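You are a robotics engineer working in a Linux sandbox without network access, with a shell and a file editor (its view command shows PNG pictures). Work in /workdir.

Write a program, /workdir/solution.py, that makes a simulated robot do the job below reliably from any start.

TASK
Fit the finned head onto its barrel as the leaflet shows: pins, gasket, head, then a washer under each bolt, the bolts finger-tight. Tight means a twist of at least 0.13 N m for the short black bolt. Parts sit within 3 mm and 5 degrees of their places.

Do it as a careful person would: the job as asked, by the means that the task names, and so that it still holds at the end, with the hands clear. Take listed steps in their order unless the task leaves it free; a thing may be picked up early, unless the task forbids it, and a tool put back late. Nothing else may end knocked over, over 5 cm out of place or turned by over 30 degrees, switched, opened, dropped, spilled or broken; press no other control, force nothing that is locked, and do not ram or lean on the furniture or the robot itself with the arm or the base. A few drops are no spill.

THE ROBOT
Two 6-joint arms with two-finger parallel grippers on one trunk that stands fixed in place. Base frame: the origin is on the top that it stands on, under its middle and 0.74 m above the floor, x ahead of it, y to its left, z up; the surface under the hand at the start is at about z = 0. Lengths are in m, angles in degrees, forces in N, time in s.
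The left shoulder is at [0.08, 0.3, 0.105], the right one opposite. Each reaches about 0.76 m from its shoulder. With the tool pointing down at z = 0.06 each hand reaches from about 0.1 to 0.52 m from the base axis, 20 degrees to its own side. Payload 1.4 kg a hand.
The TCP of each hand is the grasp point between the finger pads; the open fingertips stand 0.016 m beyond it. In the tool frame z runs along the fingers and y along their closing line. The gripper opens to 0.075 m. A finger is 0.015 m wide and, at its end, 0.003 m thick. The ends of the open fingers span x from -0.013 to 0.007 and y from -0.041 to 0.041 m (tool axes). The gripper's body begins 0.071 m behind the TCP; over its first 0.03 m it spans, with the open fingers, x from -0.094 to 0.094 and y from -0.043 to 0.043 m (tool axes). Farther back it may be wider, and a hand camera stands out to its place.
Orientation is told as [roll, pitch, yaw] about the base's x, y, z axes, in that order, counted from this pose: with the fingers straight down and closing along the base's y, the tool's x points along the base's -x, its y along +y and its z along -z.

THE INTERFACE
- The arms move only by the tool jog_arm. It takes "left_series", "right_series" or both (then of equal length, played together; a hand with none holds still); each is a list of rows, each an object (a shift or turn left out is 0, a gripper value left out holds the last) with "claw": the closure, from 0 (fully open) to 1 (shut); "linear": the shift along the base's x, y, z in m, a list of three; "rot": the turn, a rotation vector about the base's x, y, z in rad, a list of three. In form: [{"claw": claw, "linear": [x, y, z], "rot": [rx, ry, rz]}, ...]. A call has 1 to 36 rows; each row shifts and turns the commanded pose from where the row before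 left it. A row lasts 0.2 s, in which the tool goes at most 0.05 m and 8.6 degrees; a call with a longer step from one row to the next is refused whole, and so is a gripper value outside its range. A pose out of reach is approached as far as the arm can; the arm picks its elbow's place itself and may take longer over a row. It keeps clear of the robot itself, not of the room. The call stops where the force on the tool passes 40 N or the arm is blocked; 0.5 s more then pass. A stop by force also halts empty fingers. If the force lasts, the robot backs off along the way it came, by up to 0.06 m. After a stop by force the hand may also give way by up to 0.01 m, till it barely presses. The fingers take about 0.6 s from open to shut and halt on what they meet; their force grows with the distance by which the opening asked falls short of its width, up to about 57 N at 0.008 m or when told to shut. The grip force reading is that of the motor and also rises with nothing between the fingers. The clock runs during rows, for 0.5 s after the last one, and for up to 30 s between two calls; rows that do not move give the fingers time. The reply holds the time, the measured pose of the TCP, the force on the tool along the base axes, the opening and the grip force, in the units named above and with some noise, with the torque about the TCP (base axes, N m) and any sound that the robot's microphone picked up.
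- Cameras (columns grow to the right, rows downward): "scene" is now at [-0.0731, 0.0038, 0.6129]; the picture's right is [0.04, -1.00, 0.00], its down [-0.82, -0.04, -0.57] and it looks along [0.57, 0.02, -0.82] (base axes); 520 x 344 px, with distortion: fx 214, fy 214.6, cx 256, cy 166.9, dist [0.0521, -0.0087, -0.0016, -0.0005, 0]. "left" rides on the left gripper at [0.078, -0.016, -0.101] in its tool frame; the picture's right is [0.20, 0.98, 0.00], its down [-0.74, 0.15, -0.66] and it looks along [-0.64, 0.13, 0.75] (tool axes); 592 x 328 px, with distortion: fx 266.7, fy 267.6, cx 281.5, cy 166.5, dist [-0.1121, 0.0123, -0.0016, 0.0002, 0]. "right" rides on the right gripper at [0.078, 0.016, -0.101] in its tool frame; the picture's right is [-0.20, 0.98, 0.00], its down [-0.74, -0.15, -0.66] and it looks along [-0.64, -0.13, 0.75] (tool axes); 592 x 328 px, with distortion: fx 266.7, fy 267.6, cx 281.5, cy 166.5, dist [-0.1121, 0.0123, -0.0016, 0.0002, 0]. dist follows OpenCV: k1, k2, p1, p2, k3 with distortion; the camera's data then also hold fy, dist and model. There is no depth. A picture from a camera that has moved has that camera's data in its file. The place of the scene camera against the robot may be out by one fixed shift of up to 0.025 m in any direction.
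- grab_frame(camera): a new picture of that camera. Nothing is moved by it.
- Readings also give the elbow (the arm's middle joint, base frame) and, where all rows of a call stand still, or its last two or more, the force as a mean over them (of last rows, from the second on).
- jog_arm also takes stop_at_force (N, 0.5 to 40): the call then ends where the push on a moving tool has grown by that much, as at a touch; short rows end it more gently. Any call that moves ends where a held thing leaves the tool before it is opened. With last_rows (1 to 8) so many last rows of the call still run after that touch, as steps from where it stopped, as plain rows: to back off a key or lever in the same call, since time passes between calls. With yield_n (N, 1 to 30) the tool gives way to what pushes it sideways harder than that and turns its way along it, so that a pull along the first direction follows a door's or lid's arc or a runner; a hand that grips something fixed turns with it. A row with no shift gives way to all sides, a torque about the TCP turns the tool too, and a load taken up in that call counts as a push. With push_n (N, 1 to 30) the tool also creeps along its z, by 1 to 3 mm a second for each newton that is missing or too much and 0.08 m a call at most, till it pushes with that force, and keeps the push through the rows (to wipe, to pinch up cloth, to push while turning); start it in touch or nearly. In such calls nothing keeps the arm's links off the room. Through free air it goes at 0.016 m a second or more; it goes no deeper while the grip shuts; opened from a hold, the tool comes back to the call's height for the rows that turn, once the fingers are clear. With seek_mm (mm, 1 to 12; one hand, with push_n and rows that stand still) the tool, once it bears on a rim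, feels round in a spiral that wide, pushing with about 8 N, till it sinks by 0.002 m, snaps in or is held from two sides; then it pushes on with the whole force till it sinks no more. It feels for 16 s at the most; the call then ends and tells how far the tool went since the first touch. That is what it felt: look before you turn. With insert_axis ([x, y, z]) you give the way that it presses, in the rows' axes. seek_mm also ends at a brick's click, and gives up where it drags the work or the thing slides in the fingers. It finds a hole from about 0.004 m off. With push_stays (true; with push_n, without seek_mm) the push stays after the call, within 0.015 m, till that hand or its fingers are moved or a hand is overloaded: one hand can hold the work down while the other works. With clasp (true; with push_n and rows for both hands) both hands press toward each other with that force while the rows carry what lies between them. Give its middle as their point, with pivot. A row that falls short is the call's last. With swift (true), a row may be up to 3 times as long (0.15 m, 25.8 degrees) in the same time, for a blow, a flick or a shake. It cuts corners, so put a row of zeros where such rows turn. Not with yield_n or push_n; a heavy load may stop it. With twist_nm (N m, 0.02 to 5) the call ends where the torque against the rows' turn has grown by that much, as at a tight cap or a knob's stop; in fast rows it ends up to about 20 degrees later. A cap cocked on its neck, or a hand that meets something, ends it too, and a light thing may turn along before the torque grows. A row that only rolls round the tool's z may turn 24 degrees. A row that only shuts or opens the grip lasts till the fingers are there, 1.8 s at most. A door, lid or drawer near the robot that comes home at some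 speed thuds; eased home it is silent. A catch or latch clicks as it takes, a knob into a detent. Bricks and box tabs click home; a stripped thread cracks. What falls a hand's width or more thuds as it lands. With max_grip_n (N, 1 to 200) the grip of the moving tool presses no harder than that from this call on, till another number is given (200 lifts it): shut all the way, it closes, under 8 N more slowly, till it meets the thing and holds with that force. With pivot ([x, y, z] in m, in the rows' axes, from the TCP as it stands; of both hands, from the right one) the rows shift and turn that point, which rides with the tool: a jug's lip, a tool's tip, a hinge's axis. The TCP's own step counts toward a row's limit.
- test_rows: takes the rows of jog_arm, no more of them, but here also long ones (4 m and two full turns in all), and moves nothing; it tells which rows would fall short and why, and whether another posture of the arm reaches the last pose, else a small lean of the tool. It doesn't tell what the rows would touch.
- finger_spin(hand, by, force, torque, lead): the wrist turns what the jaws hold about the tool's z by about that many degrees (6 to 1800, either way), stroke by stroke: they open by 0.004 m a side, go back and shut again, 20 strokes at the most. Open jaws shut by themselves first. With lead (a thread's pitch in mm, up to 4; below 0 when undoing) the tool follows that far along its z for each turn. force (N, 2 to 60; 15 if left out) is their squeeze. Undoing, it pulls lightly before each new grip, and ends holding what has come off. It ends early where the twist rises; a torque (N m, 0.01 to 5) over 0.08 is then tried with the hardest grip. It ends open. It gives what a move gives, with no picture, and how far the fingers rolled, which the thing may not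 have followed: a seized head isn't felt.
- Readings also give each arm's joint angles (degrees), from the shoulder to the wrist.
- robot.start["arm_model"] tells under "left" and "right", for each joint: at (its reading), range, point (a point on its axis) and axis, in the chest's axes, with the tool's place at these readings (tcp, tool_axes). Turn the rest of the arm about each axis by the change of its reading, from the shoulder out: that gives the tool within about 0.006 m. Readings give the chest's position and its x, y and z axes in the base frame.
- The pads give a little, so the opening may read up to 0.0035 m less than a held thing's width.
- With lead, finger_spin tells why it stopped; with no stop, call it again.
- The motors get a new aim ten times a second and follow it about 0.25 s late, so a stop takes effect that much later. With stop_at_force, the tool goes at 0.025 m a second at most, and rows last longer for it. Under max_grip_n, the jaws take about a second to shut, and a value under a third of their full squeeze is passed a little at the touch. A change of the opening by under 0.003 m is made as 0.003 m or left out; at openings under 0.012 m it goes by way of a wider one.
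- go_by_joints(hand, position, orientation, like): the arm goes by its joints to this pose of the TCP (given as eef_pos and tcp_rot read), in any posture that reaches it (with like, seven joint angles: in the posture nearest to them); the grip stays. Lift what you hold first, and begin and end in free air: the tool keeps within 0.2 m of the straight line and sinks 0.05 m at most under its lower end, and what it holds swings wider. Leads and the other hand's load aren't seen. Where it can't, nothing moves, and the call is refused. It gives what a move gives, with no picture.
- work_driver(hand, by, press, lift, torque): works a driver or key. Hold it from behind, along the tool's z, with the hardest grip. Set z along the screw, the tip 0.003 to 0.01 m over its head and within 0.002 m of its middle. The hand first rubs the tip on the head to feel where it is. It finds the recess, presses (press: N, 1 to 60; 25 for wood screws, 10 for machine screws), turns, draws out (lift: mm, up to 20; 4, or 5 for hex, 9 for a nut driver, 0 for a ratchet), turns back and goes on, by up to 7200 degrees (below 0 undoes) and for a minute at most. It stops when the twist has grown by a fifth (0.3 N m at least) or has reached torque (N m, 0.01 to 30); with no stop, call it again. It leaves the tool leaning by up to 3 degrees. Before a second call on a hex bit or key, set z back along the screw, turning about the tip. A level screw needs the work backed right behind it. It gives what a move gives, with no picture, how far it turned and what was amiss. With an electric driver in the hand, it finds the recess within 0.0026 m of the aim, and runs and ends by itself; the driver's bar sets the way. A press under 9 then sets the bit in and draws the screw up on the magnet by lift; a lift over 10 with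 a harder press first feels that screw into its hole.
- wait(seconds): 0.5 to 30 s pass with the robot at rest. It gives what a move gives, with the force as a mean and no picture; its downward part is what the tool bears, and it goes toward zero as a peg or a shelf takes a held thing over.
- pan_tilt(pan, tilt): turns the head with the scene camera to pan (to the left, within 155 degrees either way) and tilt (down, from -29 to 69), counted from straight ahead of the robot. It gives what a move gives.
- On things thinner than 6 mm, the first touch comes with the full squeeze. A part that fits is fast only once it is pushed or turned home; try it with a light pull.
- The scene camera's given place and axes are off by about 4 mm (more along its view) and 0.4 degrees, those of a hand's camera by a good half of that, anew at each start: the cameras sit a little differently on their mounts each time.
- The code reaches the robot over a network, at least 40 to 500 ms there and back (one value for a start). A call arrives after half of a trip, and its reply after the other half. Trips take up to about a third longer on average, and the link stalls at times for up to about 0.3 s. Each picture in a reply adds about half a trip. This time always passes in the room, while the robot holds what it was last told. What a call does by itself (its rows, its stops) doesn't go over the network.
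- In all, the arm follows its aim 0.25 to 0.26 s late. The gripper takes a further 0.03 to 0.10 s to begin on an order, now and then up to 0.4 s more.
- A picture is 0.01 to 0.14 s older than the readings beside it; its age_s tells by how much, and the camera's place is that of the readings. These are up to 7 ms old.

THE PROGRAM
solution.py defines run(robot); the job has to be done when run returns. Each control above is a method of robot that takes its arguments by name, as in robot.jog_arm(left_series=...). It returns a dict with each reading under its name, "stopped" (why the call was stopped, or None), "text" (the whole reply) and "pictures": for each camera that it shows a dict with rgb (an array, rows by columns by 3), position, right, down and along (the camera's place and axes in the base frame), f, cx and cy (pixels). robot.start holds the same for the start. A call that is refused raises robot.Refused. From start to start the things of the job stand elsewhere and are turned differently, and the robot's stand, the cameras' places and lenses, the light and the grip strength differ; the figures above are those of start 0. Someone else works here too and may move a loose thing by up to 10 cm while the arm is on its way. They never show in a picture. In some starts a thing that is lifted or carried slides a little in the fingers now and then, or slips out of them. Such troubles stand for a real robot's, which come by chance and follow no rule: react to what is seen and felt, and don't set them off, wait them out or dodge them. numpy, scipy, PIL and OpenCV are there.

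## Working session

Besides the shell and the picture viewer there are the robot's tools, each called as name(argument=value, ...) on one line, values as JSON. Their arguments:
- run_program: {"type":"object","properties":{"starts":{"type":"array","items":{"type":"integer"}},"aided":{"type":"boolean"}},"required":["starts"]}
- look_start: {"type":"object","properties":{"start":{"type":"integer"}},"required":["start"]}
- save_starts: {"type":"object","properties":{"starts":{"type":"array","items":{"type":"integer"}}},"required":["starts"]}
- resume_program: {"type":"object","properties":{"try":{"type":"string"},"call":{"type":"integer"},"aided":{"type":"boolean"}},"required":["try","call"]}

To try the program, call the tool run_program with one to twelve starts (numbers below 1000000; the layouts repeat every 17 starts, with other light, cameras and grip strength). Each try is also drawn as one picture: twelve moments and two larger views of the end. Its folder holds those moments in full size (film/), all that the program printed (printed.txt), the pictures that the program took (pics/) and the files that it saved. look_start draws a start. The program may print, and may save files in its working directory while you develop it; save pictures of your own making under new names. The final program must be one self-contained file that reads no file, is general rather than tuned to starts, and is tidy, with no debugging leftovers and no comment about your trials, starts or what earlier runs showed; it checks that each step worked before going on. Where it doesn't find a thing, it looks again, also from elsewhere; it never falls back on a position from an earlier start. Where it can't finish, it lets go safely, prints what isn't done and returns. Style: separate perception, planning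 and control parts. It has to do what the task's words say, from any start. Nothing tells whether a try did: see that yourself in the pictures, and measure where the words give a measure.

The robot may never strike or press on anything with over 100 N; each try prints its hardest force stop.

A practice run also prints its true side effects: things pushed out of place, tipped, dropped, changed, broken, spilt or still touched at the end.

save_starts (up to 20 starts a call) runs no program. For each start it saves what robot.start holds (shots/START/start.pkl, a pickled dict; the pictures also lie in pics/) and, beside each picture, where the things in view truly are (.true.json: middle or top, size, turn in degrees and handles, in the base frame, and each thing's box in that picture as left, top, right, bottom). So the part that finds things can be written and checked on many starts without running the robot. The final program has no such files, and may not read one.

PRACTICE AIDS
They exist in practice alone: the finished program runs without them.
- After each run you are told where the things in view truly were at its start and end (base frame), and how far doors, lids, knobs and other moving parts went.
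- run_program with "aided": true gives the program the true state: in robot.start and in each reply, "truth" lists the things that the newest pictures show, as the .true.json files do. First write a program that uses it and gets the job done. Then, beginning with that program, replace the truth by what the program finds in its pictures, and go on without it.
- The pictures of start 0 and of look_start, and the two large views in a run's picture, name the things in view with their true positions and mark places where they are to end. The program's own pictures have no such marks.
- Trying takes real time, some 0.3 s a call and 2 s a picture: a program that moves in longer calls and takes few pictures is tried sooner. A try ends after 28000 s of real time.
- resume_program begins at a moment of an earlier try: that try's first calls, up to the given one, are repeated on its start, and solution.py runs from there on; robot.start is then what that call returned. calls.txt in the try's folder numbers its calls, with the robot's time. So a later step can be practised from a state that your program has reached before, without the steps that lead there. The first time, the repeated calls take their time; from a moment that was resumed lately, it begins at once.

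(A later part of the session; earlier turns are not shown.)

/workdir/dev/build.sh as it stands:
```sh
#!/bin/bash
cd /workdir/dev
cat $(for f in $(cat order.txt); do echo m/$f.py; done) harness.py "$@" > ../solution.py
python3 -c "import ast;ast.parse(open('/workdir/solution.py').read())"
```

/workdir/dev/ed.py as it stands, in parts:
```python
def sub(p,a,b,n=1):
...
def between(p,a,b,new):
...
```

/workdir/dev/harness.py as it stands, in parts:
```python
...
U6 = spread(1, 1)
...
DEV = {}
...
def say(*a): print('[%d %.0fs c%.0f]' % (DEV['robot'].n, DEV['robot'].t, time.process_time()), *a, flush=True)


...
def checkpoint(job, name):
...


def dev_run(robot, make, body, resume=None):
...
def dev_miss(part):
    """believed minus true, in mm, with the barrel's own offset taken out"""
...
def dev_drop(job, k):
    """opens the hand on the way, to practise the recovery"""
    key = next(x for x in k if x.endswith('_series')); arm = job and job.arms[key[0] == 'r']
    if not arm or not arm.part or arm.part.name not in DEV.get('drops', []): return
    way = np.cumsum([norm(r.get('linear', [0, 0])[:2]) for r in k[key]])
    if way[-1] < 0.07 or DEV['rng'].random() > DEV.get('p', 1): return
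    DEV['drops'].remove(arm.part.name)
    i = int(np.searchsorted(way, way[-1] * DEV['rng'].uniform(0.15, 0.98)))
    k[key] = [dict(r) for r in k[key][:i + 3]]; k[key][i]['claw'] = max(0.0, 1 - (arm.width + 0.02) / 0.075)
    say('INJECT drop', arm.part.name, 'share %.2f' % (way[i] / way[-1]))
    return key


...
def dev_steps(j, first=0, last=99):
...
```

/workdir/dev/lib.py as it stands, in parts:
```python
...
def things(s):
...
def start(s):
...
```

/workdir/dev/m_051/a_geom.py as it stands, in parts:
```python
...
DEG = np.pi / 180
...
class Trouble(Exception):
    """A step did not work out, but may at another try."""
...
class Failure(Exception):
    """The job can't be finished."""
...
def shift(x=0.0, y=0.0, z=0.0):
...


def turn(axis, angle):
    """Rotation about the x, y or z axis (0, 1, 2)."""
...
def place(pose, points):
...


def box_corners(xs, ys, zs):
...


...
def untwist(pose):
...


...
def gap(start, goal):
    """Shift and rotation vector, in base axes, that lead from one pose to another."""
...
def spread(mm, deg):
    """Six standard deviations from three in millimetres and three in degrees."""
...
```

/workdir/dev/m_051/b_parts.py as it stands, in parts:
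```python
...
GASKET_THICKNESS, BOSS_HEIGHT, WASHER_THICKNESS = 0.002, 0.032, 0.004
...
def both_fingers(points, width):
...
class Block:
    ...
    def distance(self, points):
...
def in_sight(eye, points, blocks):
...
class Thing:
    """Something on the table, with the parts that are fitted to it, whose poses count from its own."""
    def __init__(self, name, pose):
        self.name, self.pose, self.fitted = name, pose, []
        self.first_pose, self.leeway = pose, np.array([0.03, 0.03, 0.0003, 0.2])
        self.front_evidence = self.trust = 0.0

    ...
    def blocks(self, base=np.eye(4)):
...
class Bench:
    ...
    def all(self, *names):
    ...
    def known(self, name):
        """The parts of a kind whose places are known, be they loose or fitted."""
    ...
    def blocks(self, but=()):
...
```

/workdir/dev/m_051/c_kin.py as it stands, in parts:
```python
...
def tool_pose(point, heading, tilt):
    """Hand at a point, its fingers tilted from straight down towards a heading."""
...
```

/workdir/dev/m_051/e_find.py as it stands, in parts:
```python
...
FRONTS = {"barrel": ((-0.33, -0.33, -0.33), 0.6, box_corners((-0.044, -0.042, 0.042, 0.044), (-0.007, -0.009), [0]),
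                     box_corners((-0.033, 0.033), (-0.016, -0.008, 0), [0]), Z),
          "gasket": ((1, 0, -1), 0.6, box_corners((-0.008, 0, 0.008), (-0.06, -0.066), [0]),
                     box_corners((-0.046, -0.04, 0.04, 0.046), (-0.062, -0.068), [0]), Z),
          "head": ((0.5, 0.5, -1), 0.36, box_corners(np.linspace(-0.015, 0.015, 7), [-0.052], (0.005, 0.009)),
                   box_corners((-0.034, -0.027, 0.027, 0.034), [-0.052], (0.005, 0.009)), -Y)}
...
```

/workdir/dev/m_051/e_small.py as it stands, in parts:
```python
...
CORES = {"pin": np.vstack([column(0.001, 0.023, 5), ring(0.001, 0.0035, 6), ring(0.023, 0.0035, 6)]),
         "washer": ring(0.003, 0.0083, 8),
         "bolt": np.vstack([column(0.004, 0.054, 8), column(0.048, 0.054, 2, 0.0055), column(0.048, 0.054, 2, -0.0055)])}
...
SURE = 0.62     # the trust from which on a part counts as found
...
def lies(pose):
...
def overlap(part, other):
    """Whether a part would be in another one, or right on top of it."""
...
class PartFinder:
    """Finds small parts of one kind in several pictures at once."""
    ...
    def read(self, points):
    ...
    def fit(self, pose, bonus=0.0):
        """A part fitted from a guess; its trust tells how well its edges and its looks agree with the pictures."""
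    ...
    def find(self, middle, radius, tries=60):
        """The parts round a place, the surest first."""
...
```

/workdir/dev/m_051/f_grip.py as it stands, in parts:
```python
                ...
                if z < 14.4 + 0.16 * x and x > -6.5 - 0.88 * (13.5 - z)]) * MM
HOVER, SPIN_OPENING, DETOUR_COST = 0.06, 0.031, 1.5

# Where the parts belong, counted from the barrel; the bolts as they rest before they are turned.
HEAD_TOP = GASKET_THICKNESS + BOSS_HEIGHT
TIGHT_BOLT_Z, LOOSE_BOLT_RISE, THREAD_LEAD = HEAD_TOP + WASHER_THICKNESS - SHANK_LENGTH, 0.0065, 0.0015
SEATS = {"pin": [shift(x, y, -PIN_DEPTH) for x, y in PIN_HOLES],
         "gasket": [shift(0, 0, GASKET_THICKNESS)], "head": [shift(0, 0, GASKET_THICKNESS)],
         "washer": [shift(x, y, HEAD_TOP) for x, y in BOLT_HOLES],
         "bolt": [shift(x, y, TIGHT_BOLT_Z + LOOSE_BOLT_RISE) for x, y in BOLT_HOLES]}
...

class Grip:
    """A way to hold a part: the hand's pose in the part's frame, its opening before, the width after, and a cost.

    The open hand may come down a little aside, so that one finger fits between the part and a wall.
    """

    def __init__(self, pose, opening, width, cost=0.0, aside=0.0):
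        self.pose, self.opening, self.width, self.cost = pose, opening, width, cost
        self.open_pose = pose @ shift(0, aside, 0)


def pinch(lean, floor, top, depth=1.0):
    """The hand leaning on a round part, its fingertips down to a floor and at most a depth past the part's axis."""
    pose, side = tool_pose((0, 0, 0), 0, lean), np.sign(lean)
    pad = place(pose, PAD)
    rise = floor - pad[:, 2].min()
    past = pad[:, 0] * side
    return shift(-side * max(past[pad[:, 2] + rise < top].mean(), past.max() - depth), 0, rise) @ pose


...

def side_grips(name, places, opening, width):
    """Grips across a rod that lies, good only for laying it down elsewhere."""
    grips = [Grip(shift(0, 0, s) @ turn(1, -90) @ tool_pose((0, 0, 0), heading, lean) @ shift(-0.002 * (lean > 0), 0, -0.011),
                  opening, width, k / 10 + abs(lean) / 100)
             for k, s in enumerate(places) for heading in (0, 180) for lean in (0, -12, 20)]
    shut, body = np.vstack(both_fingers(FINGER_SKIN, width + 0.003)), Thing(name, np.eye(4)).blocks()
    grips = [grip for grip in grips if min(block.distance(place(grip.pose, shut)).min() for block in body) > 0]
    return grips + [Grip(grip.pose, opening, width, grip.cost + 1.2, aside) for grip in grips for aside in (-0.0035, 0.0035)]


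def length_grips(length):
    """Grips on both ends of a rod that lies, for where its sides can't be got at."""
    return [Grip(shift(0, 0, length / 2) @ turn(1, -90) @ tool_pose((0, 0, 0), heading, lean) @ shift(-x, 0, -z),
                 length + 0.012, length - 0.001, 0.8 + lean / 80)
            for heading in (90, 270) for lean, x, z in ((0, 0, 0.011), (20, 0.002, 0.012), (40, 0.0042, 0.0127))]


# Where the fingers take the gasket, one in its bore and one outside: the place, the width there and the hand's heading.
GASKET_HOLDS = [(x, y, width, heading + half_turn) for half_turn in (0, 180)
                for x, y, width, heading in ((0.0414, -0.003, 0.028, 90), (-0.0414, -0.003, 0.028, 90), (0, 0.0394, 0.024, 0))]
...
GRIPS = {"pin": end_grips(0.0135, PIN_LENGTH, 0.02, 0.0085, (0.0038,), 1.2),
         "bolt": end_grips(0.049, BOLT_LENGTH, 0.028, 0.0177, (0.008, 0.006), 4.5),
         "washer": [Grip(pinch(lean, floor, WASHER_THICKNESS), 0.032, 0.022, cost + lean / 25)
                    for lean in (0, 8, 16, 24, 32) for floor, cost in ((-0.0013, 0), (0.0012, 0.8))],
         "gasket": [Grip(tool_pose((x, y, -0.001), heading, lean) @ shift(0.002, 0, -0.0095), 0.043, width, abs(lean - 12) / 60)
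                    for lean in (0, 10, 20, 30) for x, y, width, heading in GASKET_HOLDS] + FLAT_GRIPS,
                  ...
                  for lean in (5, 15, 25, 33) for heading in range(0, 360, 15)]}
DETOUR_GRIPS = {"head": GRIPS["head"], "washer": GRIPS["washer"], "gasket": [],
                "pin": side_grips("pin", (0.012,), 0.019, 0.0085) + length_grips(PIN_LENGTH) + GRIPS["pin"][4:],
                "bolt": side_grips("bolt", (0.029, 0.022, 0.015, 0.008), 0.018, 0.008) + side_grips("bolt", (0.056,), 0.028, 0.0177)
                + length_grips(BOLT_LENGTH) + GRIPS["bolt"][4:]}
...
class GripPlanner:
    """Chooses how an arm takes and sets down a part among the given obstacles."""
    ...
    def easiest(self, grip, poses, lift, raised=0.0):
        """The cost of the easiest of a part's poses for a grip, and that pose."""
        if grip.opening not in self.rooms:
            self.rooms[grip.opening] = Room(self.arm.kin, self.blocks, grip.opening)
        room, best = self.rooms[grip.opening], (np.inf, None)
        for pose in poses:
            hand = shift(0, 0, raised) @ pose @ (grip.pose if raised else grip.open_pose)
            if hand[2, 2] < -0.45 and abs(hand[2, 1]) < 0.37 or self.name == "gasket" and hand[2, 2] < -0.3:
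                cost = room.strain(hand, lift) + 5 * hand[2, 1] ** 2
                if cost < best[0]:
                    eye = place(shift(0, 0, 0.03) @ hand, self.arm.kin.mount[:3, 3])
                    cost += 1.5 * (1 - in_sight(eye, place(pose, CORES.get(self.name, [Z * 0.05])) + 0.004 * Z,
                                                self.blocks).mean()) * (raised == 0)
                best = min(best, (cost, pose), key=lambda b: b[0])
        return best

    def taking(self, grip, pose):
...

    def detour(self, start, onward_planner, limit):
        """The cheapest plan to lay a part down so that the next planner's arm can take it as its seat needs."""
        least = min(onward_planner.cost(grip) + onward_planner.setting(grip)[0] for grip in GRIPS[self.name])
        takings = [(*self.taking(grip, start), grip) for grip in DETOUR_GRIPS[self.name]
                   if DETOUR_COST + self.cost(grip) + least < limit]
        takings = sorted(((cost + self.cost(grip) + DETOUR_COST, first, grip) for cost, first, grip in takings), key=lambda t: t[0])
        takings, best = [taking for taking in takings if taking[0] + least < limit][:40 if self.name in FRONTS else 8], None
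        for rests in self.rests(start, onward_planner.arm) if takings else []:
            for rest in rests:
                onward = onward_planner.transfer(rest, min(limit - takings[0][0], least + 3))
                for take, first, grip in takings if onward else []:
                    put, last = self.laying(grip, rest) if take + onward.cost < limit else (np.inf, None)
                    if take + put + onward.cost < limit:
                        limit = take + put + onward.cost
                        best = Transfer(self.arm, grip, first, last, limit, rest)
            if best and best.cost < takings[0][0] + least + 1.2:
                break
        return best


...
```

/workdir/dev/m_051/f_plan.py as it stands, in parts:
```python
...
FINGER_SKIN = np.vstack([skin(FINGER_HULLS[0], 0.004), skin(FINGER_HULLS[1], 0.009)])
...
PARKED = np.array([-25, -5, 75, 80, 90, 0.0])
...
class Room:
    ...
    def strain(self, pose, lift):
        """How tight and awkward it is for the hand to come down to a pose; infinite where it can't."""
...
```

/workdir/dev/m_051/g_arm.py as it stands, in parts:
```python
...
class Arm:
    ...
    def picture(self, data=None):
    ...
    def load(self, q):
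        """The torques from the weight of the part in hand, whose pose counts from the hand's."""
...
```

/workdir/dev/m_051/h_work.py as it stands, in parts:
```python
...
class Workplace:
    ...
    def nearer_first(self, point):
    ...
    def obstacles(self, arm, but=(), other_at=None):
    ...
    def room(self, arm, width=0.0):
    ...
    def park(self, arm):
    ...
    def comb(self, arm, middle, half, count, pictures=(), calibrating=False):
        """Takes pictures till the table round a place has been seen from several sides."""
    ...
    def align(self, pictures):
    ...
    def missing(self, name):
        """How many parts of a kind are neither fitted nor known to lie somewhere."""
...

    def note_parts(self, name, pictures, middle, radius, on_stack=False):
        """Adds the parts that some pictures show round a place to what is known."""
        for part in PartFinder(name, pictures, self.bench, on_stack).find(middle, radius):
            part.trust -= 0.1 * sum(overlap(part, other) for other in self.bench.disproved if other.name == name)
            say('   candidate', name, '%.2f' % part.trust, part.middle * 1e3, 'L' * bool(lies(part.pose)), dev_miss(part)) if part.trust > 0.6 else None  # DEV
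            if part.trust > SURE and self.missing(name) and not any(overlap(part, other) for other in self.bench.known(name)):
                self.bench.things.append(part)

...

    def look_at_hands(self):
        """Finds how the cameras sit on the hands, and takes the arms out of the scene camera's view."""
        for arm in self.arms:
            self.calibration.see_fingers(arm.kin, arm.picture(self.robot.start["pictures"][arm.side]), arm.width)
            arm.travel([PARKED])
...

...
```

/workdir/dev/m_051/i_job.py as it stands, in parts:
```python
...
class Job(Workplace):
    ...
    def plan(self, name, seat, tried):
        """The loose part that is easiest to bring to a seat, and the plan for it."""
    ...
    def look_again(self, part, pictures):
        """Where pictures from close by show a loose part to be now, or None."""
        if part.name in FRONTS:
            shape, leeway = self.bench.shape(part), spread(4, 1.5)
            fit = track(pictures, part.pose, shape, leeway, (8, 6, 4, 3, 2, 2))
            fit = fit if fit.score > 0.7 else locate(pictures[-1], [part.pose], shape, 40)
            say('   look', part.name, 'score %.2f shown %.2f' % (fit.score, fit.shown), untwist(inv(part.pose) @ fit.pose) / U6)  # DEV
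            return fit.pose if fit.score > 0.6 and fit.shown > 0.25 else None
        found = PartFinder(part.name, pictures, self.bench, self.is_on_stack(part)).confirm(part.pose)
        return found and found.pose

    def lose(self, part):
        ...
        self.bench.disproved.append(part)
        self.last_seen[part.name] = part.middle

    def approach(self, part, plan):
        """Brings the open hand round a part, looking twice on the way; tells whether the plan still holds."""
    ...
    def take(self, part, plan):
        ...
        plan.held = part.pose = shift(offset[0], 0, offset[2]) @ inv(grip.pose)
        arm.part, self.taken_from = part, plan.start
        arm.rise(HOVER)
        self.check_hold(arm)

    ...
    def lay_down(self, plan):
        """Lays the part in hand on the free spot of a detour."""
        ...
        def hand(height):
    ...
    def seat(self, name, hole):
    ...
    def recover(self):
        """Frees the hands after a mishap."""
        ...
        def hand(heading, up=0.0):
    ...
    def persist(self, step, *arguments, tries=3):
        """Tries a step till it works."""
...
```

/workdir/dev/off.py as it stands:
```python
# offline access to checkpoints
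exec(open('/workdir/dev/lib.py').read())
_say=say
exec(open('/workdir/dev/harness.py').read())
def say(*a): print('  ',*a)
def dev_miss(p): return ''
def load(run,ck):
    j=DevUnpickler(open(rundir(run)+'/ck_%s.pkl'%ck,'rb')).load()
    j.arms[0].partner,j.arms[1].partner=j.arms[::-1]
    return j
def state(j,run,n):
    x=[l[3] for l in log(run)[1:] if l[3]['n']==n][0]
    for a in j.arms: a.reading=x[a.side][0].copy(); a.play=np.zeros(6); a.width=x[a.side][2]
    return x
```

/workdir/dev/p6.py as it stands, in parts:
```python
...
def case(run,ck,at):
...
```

```bash
cd /workdir/dev; python3 - <<'E'
from ed import *
G='m/f_grip.py'
between(G,'class Grip:','def pinch(','''class Grip:
    """A way to hold a part: the hand's pose in the part's frame, its opening before, the width after, and a cost.

    In a tight spot the open hand may come down aside or askew; the fingers then draw the part into line as they close.
    """

    def __init__(self, pose, opening, width, cost=0.0, offset=np.eye(4)):
        self.pose, self.opening, self.width, self.cost = pose, opening, width, cost
        self.open_pose = offset @ pose


''')
between(G,'def side_grips(','def length_grips(','''def side_grips(name, places, opening, width):
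    """Grips across a rod that lies, good only for laying it down elsewhere."""
    def is_free(pose, gap_width):
        fingers = place(pose, np.vstack(both_fingers(FINGER_SKIN, gap_width)))
        return min(block.distance(fingers).min() for block in Thing(name, np.eye(4)).blocks()) > 0
    grips = []
    for (k, s), heading, (lean, x, z) in itertools.product(enumerate(places), (0, 180), SIDE_LEANS):
        pose = shift(0, 0, s) @ turn(1, -90) @ tool_pose((0, 0, 0), heading, lean) @ shift(-x, 0, -z)
        if is_free(pose, width + 0.003):
            cost = k / 10 + abs(lean) / 100 + 0.8 * (abs(lean) > 20)
            grips.append(Grip(pose, opening, width, cost))
            grips += [Grip(pose, opening, width, cost + 1.2, shift(0, aside)) for aside in (-0.0035, 0.0035)]
            skewed = [Grip(pose, opening + wider, width, cost + 1.5 + abs(skew) / 25, shift(0, 0, s) @ turn(0, skew) @ shift(0, 0, -s))
                      for skew, wider in ((-22, 0.008), (22, 0.008), (-42, 0.02), (42, 0.02))]
            grips += [grip for grip in skewed if k < 3 and is_free(grip.open_pose, grip.opening - 0.004)]
    return grips


''')
sub(G,'HOVER, SPIN_OPENING, DETOUR_COST = 0.06, 0.031, 1.5\n','''HOVER, SPIN_OPENING, DETOUR_COST = 0.06, 0.031, 1.5
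# Leans of a hand along a rod that lies, each with the point of the pads that is at the rod's axis.
SIDE_LEANS = [(0, 0, 0.011), (-12, 0, 0.011), (20, 0.002, 0.011), (34, 0.0036, 0.0118), (-28, -0.003, 0.0102)]
''',1)
sub(G,'''DETOUR_GRIPS = {"head": GRIPS["head"], "washer": GRIPS["washer"], "gasket": [],
''','''DETOUR_GRIPS = {"head": GRIPS["head"], "gasket": [],
                "washer": GRIPS["washer"] + [Grip(pinch(lean, 0.0007, WASHER_THICKNESS), 0.032, 0.022, 2.5) for lean in (42, 52)],
''',1)
sub(G,'''                cost = room.strain(hand, lift) + 5 * hand[2, 1] ** 2
''','''                cost = room.strain(hand, lift) + 5 * hand[2, 1] ** 2
                cost += 2 * sum(norm(gap(hand, plan.start @ plan.grip.open_pose) / spread(10, 15)) < 1 for plan in self.failed)
''',1)
sub(G,'''        takings = [(*self.taking(grip, start), grip) for grip in DETOUR_GRIPS[self.name]
                   if DETOUR_COST + self.cost(grip) + least < limit]
        takings = sorted(((cost + self.cost(grip) + DETOUR_COST, first, grip) for cost, first, grip in takings), key=lambda t: t[0])
        takings, best = [taking for taking in takings if taking[0] + least < limit][:40 if self.name in FRONTS else 8], None
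''','''        takings, best = self.first_holds(start, limit - least, 40 if self.name in FRONTS else 8), None
''',1)
sub(G,'''    def detour(self, start''','''    def first_holds(self, start, limit, count):
        """The cheapest ways to take a part for a detour: their costs, the part's poses and the grips."""
        takings = []
        for grip in sorted(DETOUR_GRIPS[self.name], key=self.cost):
            cost = DETOUR_COST + self.cost(grip)
            take, first = self.taking(grip, start) if cost < limit else (np.inf, None)
            if cost + take < limit:
                takings = sorted(takings + [(cost + take, first, grip)], key=lambda taking: taking[0])[:count]
                limit = takings[-1][0] if len(takings) == count else limit
        return takings

    def detour(self, start''',1)
J='m/i_job.py'
sub(J,'''        found = PartFinder(part.name, pictures''','''        core, others = place(part.pose, CORES[part.name]), self.bench.blocks([part])
        pictures = [picture for picture in pictures if in_sight(picture.pose[:3, 3], core, others).mean() > 0.3]
        if not pictures:     # it is hidden, so only the fingers can tell
            say('   hidden')  # DEV
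            return part.pose
        found = PartFinder(part.name, pictures''',1)
sub(J,'''        self.last_seen[part.name] = part.middle

    def approach''','''        if part.trust > 0.75:
            self.last_seen[part.name] = part.middle

    def approach''',1)
sub(J,'''        arm.part, self.taken_from = part, plan.start
''','''        arm.part, part.trust, self.taken_from = part, 1.0, plan.start
''',1)
sub(J,'''        if part.name in FRONTS:
            if fit.score < 0.5:
                raise Trouble(f"the {part.name} isn't seen in the hand")
''','''        if fit.score < (0.5 if part.name in FRONTS else 0.28):
            raise Trouble(f"the {part.name} isn't seen in the hand")
        if part.name in FRONTS:
''',1)
sub('m/b_parts.py','self.front_evidence = self.trust = 0.0','self.front_evidence, self.trust = 0.0, 1.0',1)
H='m/h_work.py'
between(H,'    def note_parts(','    def look_at_hands','''    def note_parts(self, name, pictures, middle, radius, on_stack=False, doubt=0.0):
        """Adds the parts that some pictures show round a place to what is known.

        The doubt counts against each metre that a part would have gone from where one was last.
        """
        for part in PartFinder(name, pictures, self.bench, on_stack).find(middle, radius):
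            part.trust -= 0.1 * sum(overlap(part, other) for other in self.bench.disproved if other.name == name)
            part.trust -= doubt * max(norm((part.middle - self.last_seen[name])[:2]) - 0.15, 0)
            rivals = self.bench.known(name) + self.bench.all("washer", "bolt") * (name == "pin")
            say('   candidate', name, '%.2f' % part.trust, part.middle * 1e3, 'L' * bool(lies(part.pose)), dev_miss(part)) if part.trust > 0.6 else None  # DEV
            if part.trust > SURE and self.missing(name) and not any(overlap(part, other) for other in rivals):
                self.bench.things.append(part)

    def search_for(self, name):
        """Looks for missing small parts: round where one was last, then all over the table."""
        wanted, last_seen = self.missing(name), self.last_seen[name] * (1, 1, 0)
        tiles = sorted(box_corners((0.3, 0.46), (-0.42, -0.21, 0, 0.21, 0.42), [0]), key=lambda p: norm(p - last_seen))
        for doubt, middle in itertools.product((0.6, 0.0), [last_seen] * 2 + tiles):
            arm = self.nearer_first(middle)[0]
            self.park(arm.partner)
            pictures = self.comb(arm, shift(*middle), (0.09, 0.09), 4)
            self.align(pictures)
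            self.note_parts(name, pictures, middle, 0.2, doubt=doubt)
            if self.missing(name) < wanted:
                return
        raise Failure(f"a {name} is nowhere to be found")

''')
E
cat ed.py; grep -n "def shift" -A3 m/a_geom.py; grep -n "trust" m/*.py | grep -v e_small | cut -c1-150
```

```text
def sub(p,a,b,n=1):
    p='/workdir/dev/'+p; s=open(p).read(); assert s.count(a)>=1,(p,a); open(p,'w').write(s.replace(a,b) if n==0 else s.replace(a,b,n))
def between(p,a,b,new):
    p='/workdir/dev/'+p; s=open(p).read(); i=s.index(a); k=s.index(b,i) if b else len(s); open(p,'w').write(s[:i]+new+s[k:])
43:def shift(x=0.0, y=0.0, z=0.0):
44-    return frame(None, (x, y, z))
45-
46-
m/b_parts.py:160:        self.front_evidence, self.trust = 0.0, 1.0
m/h_work.py:296:            part.trust -= 0.1 * sum(overlap(part, other) for other in self.bench.disproved if other.name == name)
m/h_work.py:297:            part.trust -= doubt * max(norm((part.middle - self.last_seen[name])[:2]) - 0.15, 0)
m/h_work.py:299:            say('   candidate', name, '%.2f' % part.trust, part.middle * 1e3, 'L' * bool(lies(part.pose)), dev_miss(part)) if part.tru
m/h_work.py:300:            if part.trust > SURE and self.missing(name) and not any(overlap(part, other) for other in rivals):
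m/i_job.py:69:        if part.trust > 0.75:
m/i_job.py:123:        arm.part, part.trust, self.taken_from = part, 1.0, plan.start
```

```bash
cd /workdir/dev; cat > p7.py <<'E'
__name__='x'; exec(open('p6.py').read())
def say(*a): print('  ',*a)
print({n:len(g) for n,g in DETOUR_GRIPS.items()})
for run,ck,at in (('051_start132','s11',(.494,-.0036)),('051_start135','s11',(.4318,.1402))):
    j,part=case(run,ck,np.array(at)); j.bench.things.append(part); t=time.time(); tried=[]
    for i in range(2):
        _,p=j.plan('bolt',SEATS['bolt'][3],tried); tried.append(p); print(run,'%.1fs'%(time.time()-t),p.grip.opening,p.grip.cost,untwist(p.grip.open_pose@inv(p.grip.pose))/U6); t=time.time()
j=load('051_start131','s7'); tried=[]
for i in range(3):
    t=time.time(); _,p=j.plan('washer',SEATS['washer'][3],tried); tried.append(p); print('%.1fs'%(time.time()-t),p.grip.cost)
E
OMP_NUM_THREADS=1 python3 p7.py & OMP_NUM_THREADS=1 timeout 500 python3 p5.py > /tmp/p5.txt; wait; cat /tmp/p5.txt
```

```text
{'head': 96, 'gasket': 0, 'washer': 12, 'pin': 81, 'bolt': 271}
   PLAN bolt left cost 7.0 detour at [494.04  -2.24   9.28] tilt 28 -> 28
051_start132 9.6s 0.038 3.48 [ 0.   14.72  5.65 42.   -0.    0.  ]
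   PLAN bolt right cost 8.9 detour at [494.04  -2.24   9.28] tilt 8 -> 8
051_start132 25.3s 0.026 2.48 [ 0.    8.24  1.6  22.    0.    0.  ]
   PLAN bolt left cost 6.4 detour at [431.86 140.37   8.07] tilt -7 -> -7
051_start135 13.8s 0.038 3.2800000000000002 [  0.   -14.72   5.65 -42.     0.     0.  ]
   PLAN bolt left cost 7.2 detour at [431.86 140.37   8.07] tilt -19 -> -19
051_start135 16.9s 0.026 2.5 [  0.   -10.86   2.11 -22.     0.    -0.  ]
   PLAN washer right cost 6.3  at [428.19 -32.87  15.96] tilt 32 -> 32
3.8s 2.08
   PLAN washer right cost 9.0  at [428.19 -32.87  15.96] tilt 32 -> 32
8.3s 2.08
   PLAN washer right cost 10.6 detour at [428.19 -32.87  15.96] tilt 42 -> 42
11.4s 2.5
6 bolt 0 / 40 
6 washer 2 / 40 (404,-316 r345) bolt2 0 | (435,-15 r471) barrel1 5
6 pin 0 / 40 
3 bolt 0 / 40 
3 washer 3 / 40 (318,-57 r354) bolt board1 0 | (312,-65 r344) bolt0 0 | (92,231 r76) barrel1 57
3 pin 1 / 40 (314,95 r326) barrel1 2
14 bolt 0 / 40 
14 washer 1 / 40 (491,87 r481) barrel1 2
14 pin 3 / 40 (511,95 r496) leaflet0 4 | (510,24 r528) leaflet0 2 | (507,19 r528) leaflet0 5
```

```bash
cd /workdir/dev; sed -i "s/DEV\['rng'\].uniform(0.15, 0.98)/DEV['rng'].uniform(DEV.get('from', 0.15), 0.98)/" harness.py; cat > x19.py <<'E'


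def forced(j, name, grips):
    old, DETOUR_GRIPS[name] = DETOUR_GRIPS[name], grips
    plan = None
    try:
        parts = [p for p in j.bench.all(name) if name == 'washer' or lies(p.pose)]
        for i in DEV['rng'].permutation(len(parts)):
            part = parts[i]; arm = j.nearer_first(part.middle)[0]
            pl = GripPlanner(arm, name, j.seat(name, 0), j.obstacles(arm, [part], PARKED))
            plan = pl.detour(part.pose, pl, 25)
            if plan: break
    finally: DETOUR_GRIPS[name] = old
    if not plan: return say('FORCED none', name)
    say('FORCED', name, 'cost %.1f' % plan.cost, 'opening', plan.grip.opening, 'grip cost', plan.grip.cost, 'skew %.0f' % (untwist(plan.grip.open_pose @ inv(plan.grip.pose))[3] / DEG))
    if j.approach(part, plan):
        j.take(part, plan); j.lay_down(plan); say('FORCED done')


def body(j):
    DEV['max_calls'] = 1000
    seed = int(j.robot.start['left_eef_pos'][2] * 1e4 + j.robot.start['right_eef_pos'][2] * 1e8)
    DEV['rng'] = np.random.default_rng(seed)
    kind = int(DEV['rng'].random() > 0.35)
    DEV['allow'] = 12; DEV['p'] = 0.8; DEV['from'] = 0.55
    try:
        j.look_at_hands(); j.persist(j.survey)
        B = DETOUR_GRIPS['bolt']
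        for name, grips in (('bolt', [g for g in B if 0.037 < g.opening < 0.039]), ('bolt', [g for g in B if 0.025 < g.opening < 0.027]),
                            ('bolt', [g for g in B if g.opening == 0.018 and 1 < g.cost < 1.19]), ('washer', DETOUR_GRIPS['washer'][-2:-1]), ('washer', DETOUR_GRIPS['washer'][-1:])):
            try: forced(j, name, grips)
            except Trouble as e: say('FORCED failed', e); j.recover()
        checkpoint(j, 's0')
        DEV['drops'] = [['pin'] * 2 + ['washer'] * 2, ['bolt'] * 3][kind]
        say('DROPS', DEV['drops'])
        dev_steps(j, 0, (8, 12)[kind])
    except (Trouble, Failure) as e: say('GAVE UP', e)
    j.persist(j.clear_hands)


def run(robot): dev_run(robot, Job, body)
E
./build.sh x19.py; cat > /tmp/c.py <<'E'
exec(open('/workdir/dev/lib.py').read())
B=DETOUR_GRIPS['bolt']
print([len(x) for x in ([g for g in B if 0.037 < g.opening < 0.039],[g for g in B if 0.025 < g.opening < 0.027],[g for g in B if g.opening == 0.018 and 1 < g.cost < 1.19])], sorted(set(round(g.cost,2) for g in B if g.opening==.018)))
E
python3 /tmp/c.py; OMP_NUM_THREADS=1 timeout 500 python3 p4.py 6 3
```

```text
[30, 46, 4] [0.0, 0.1, 0.12, 0.2, 0.22, 0.3, 0.32, 0.4, 0.42, 0.5, 1.08, 1.14, 1.18, 1.2, 1.24, 1.28, 1.3, 1.32, 1.34, 1.38, 1.4, 1.42, 1.44, 1.5, 1.52, 1.6, 1.62, 1.7, 2.28, 2.34, 2.38, 2.44, 2.48, 2.54, 2.58, 2.64]
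6 | P l0.1 l0.1 | G l0.7 | H r0.5 | W r1.1 r1.4 r1.0 r1.1 | B r0.4 r0.6 r2.7s>r0.9 r8.0s>r0.9 | S r27 l13 l20 r20 73s/16s
3 | P l0.4 l0.1 | G l0.4 | H r1.0(blind) | W r1.3 r1.1 l1.7 r2.3 | B r1.7 r2.7s>r1.1 r3.1s>r1.0 r3.9s>r1.1(blind) | S l13 l13 l13 l20 112s/28s
```

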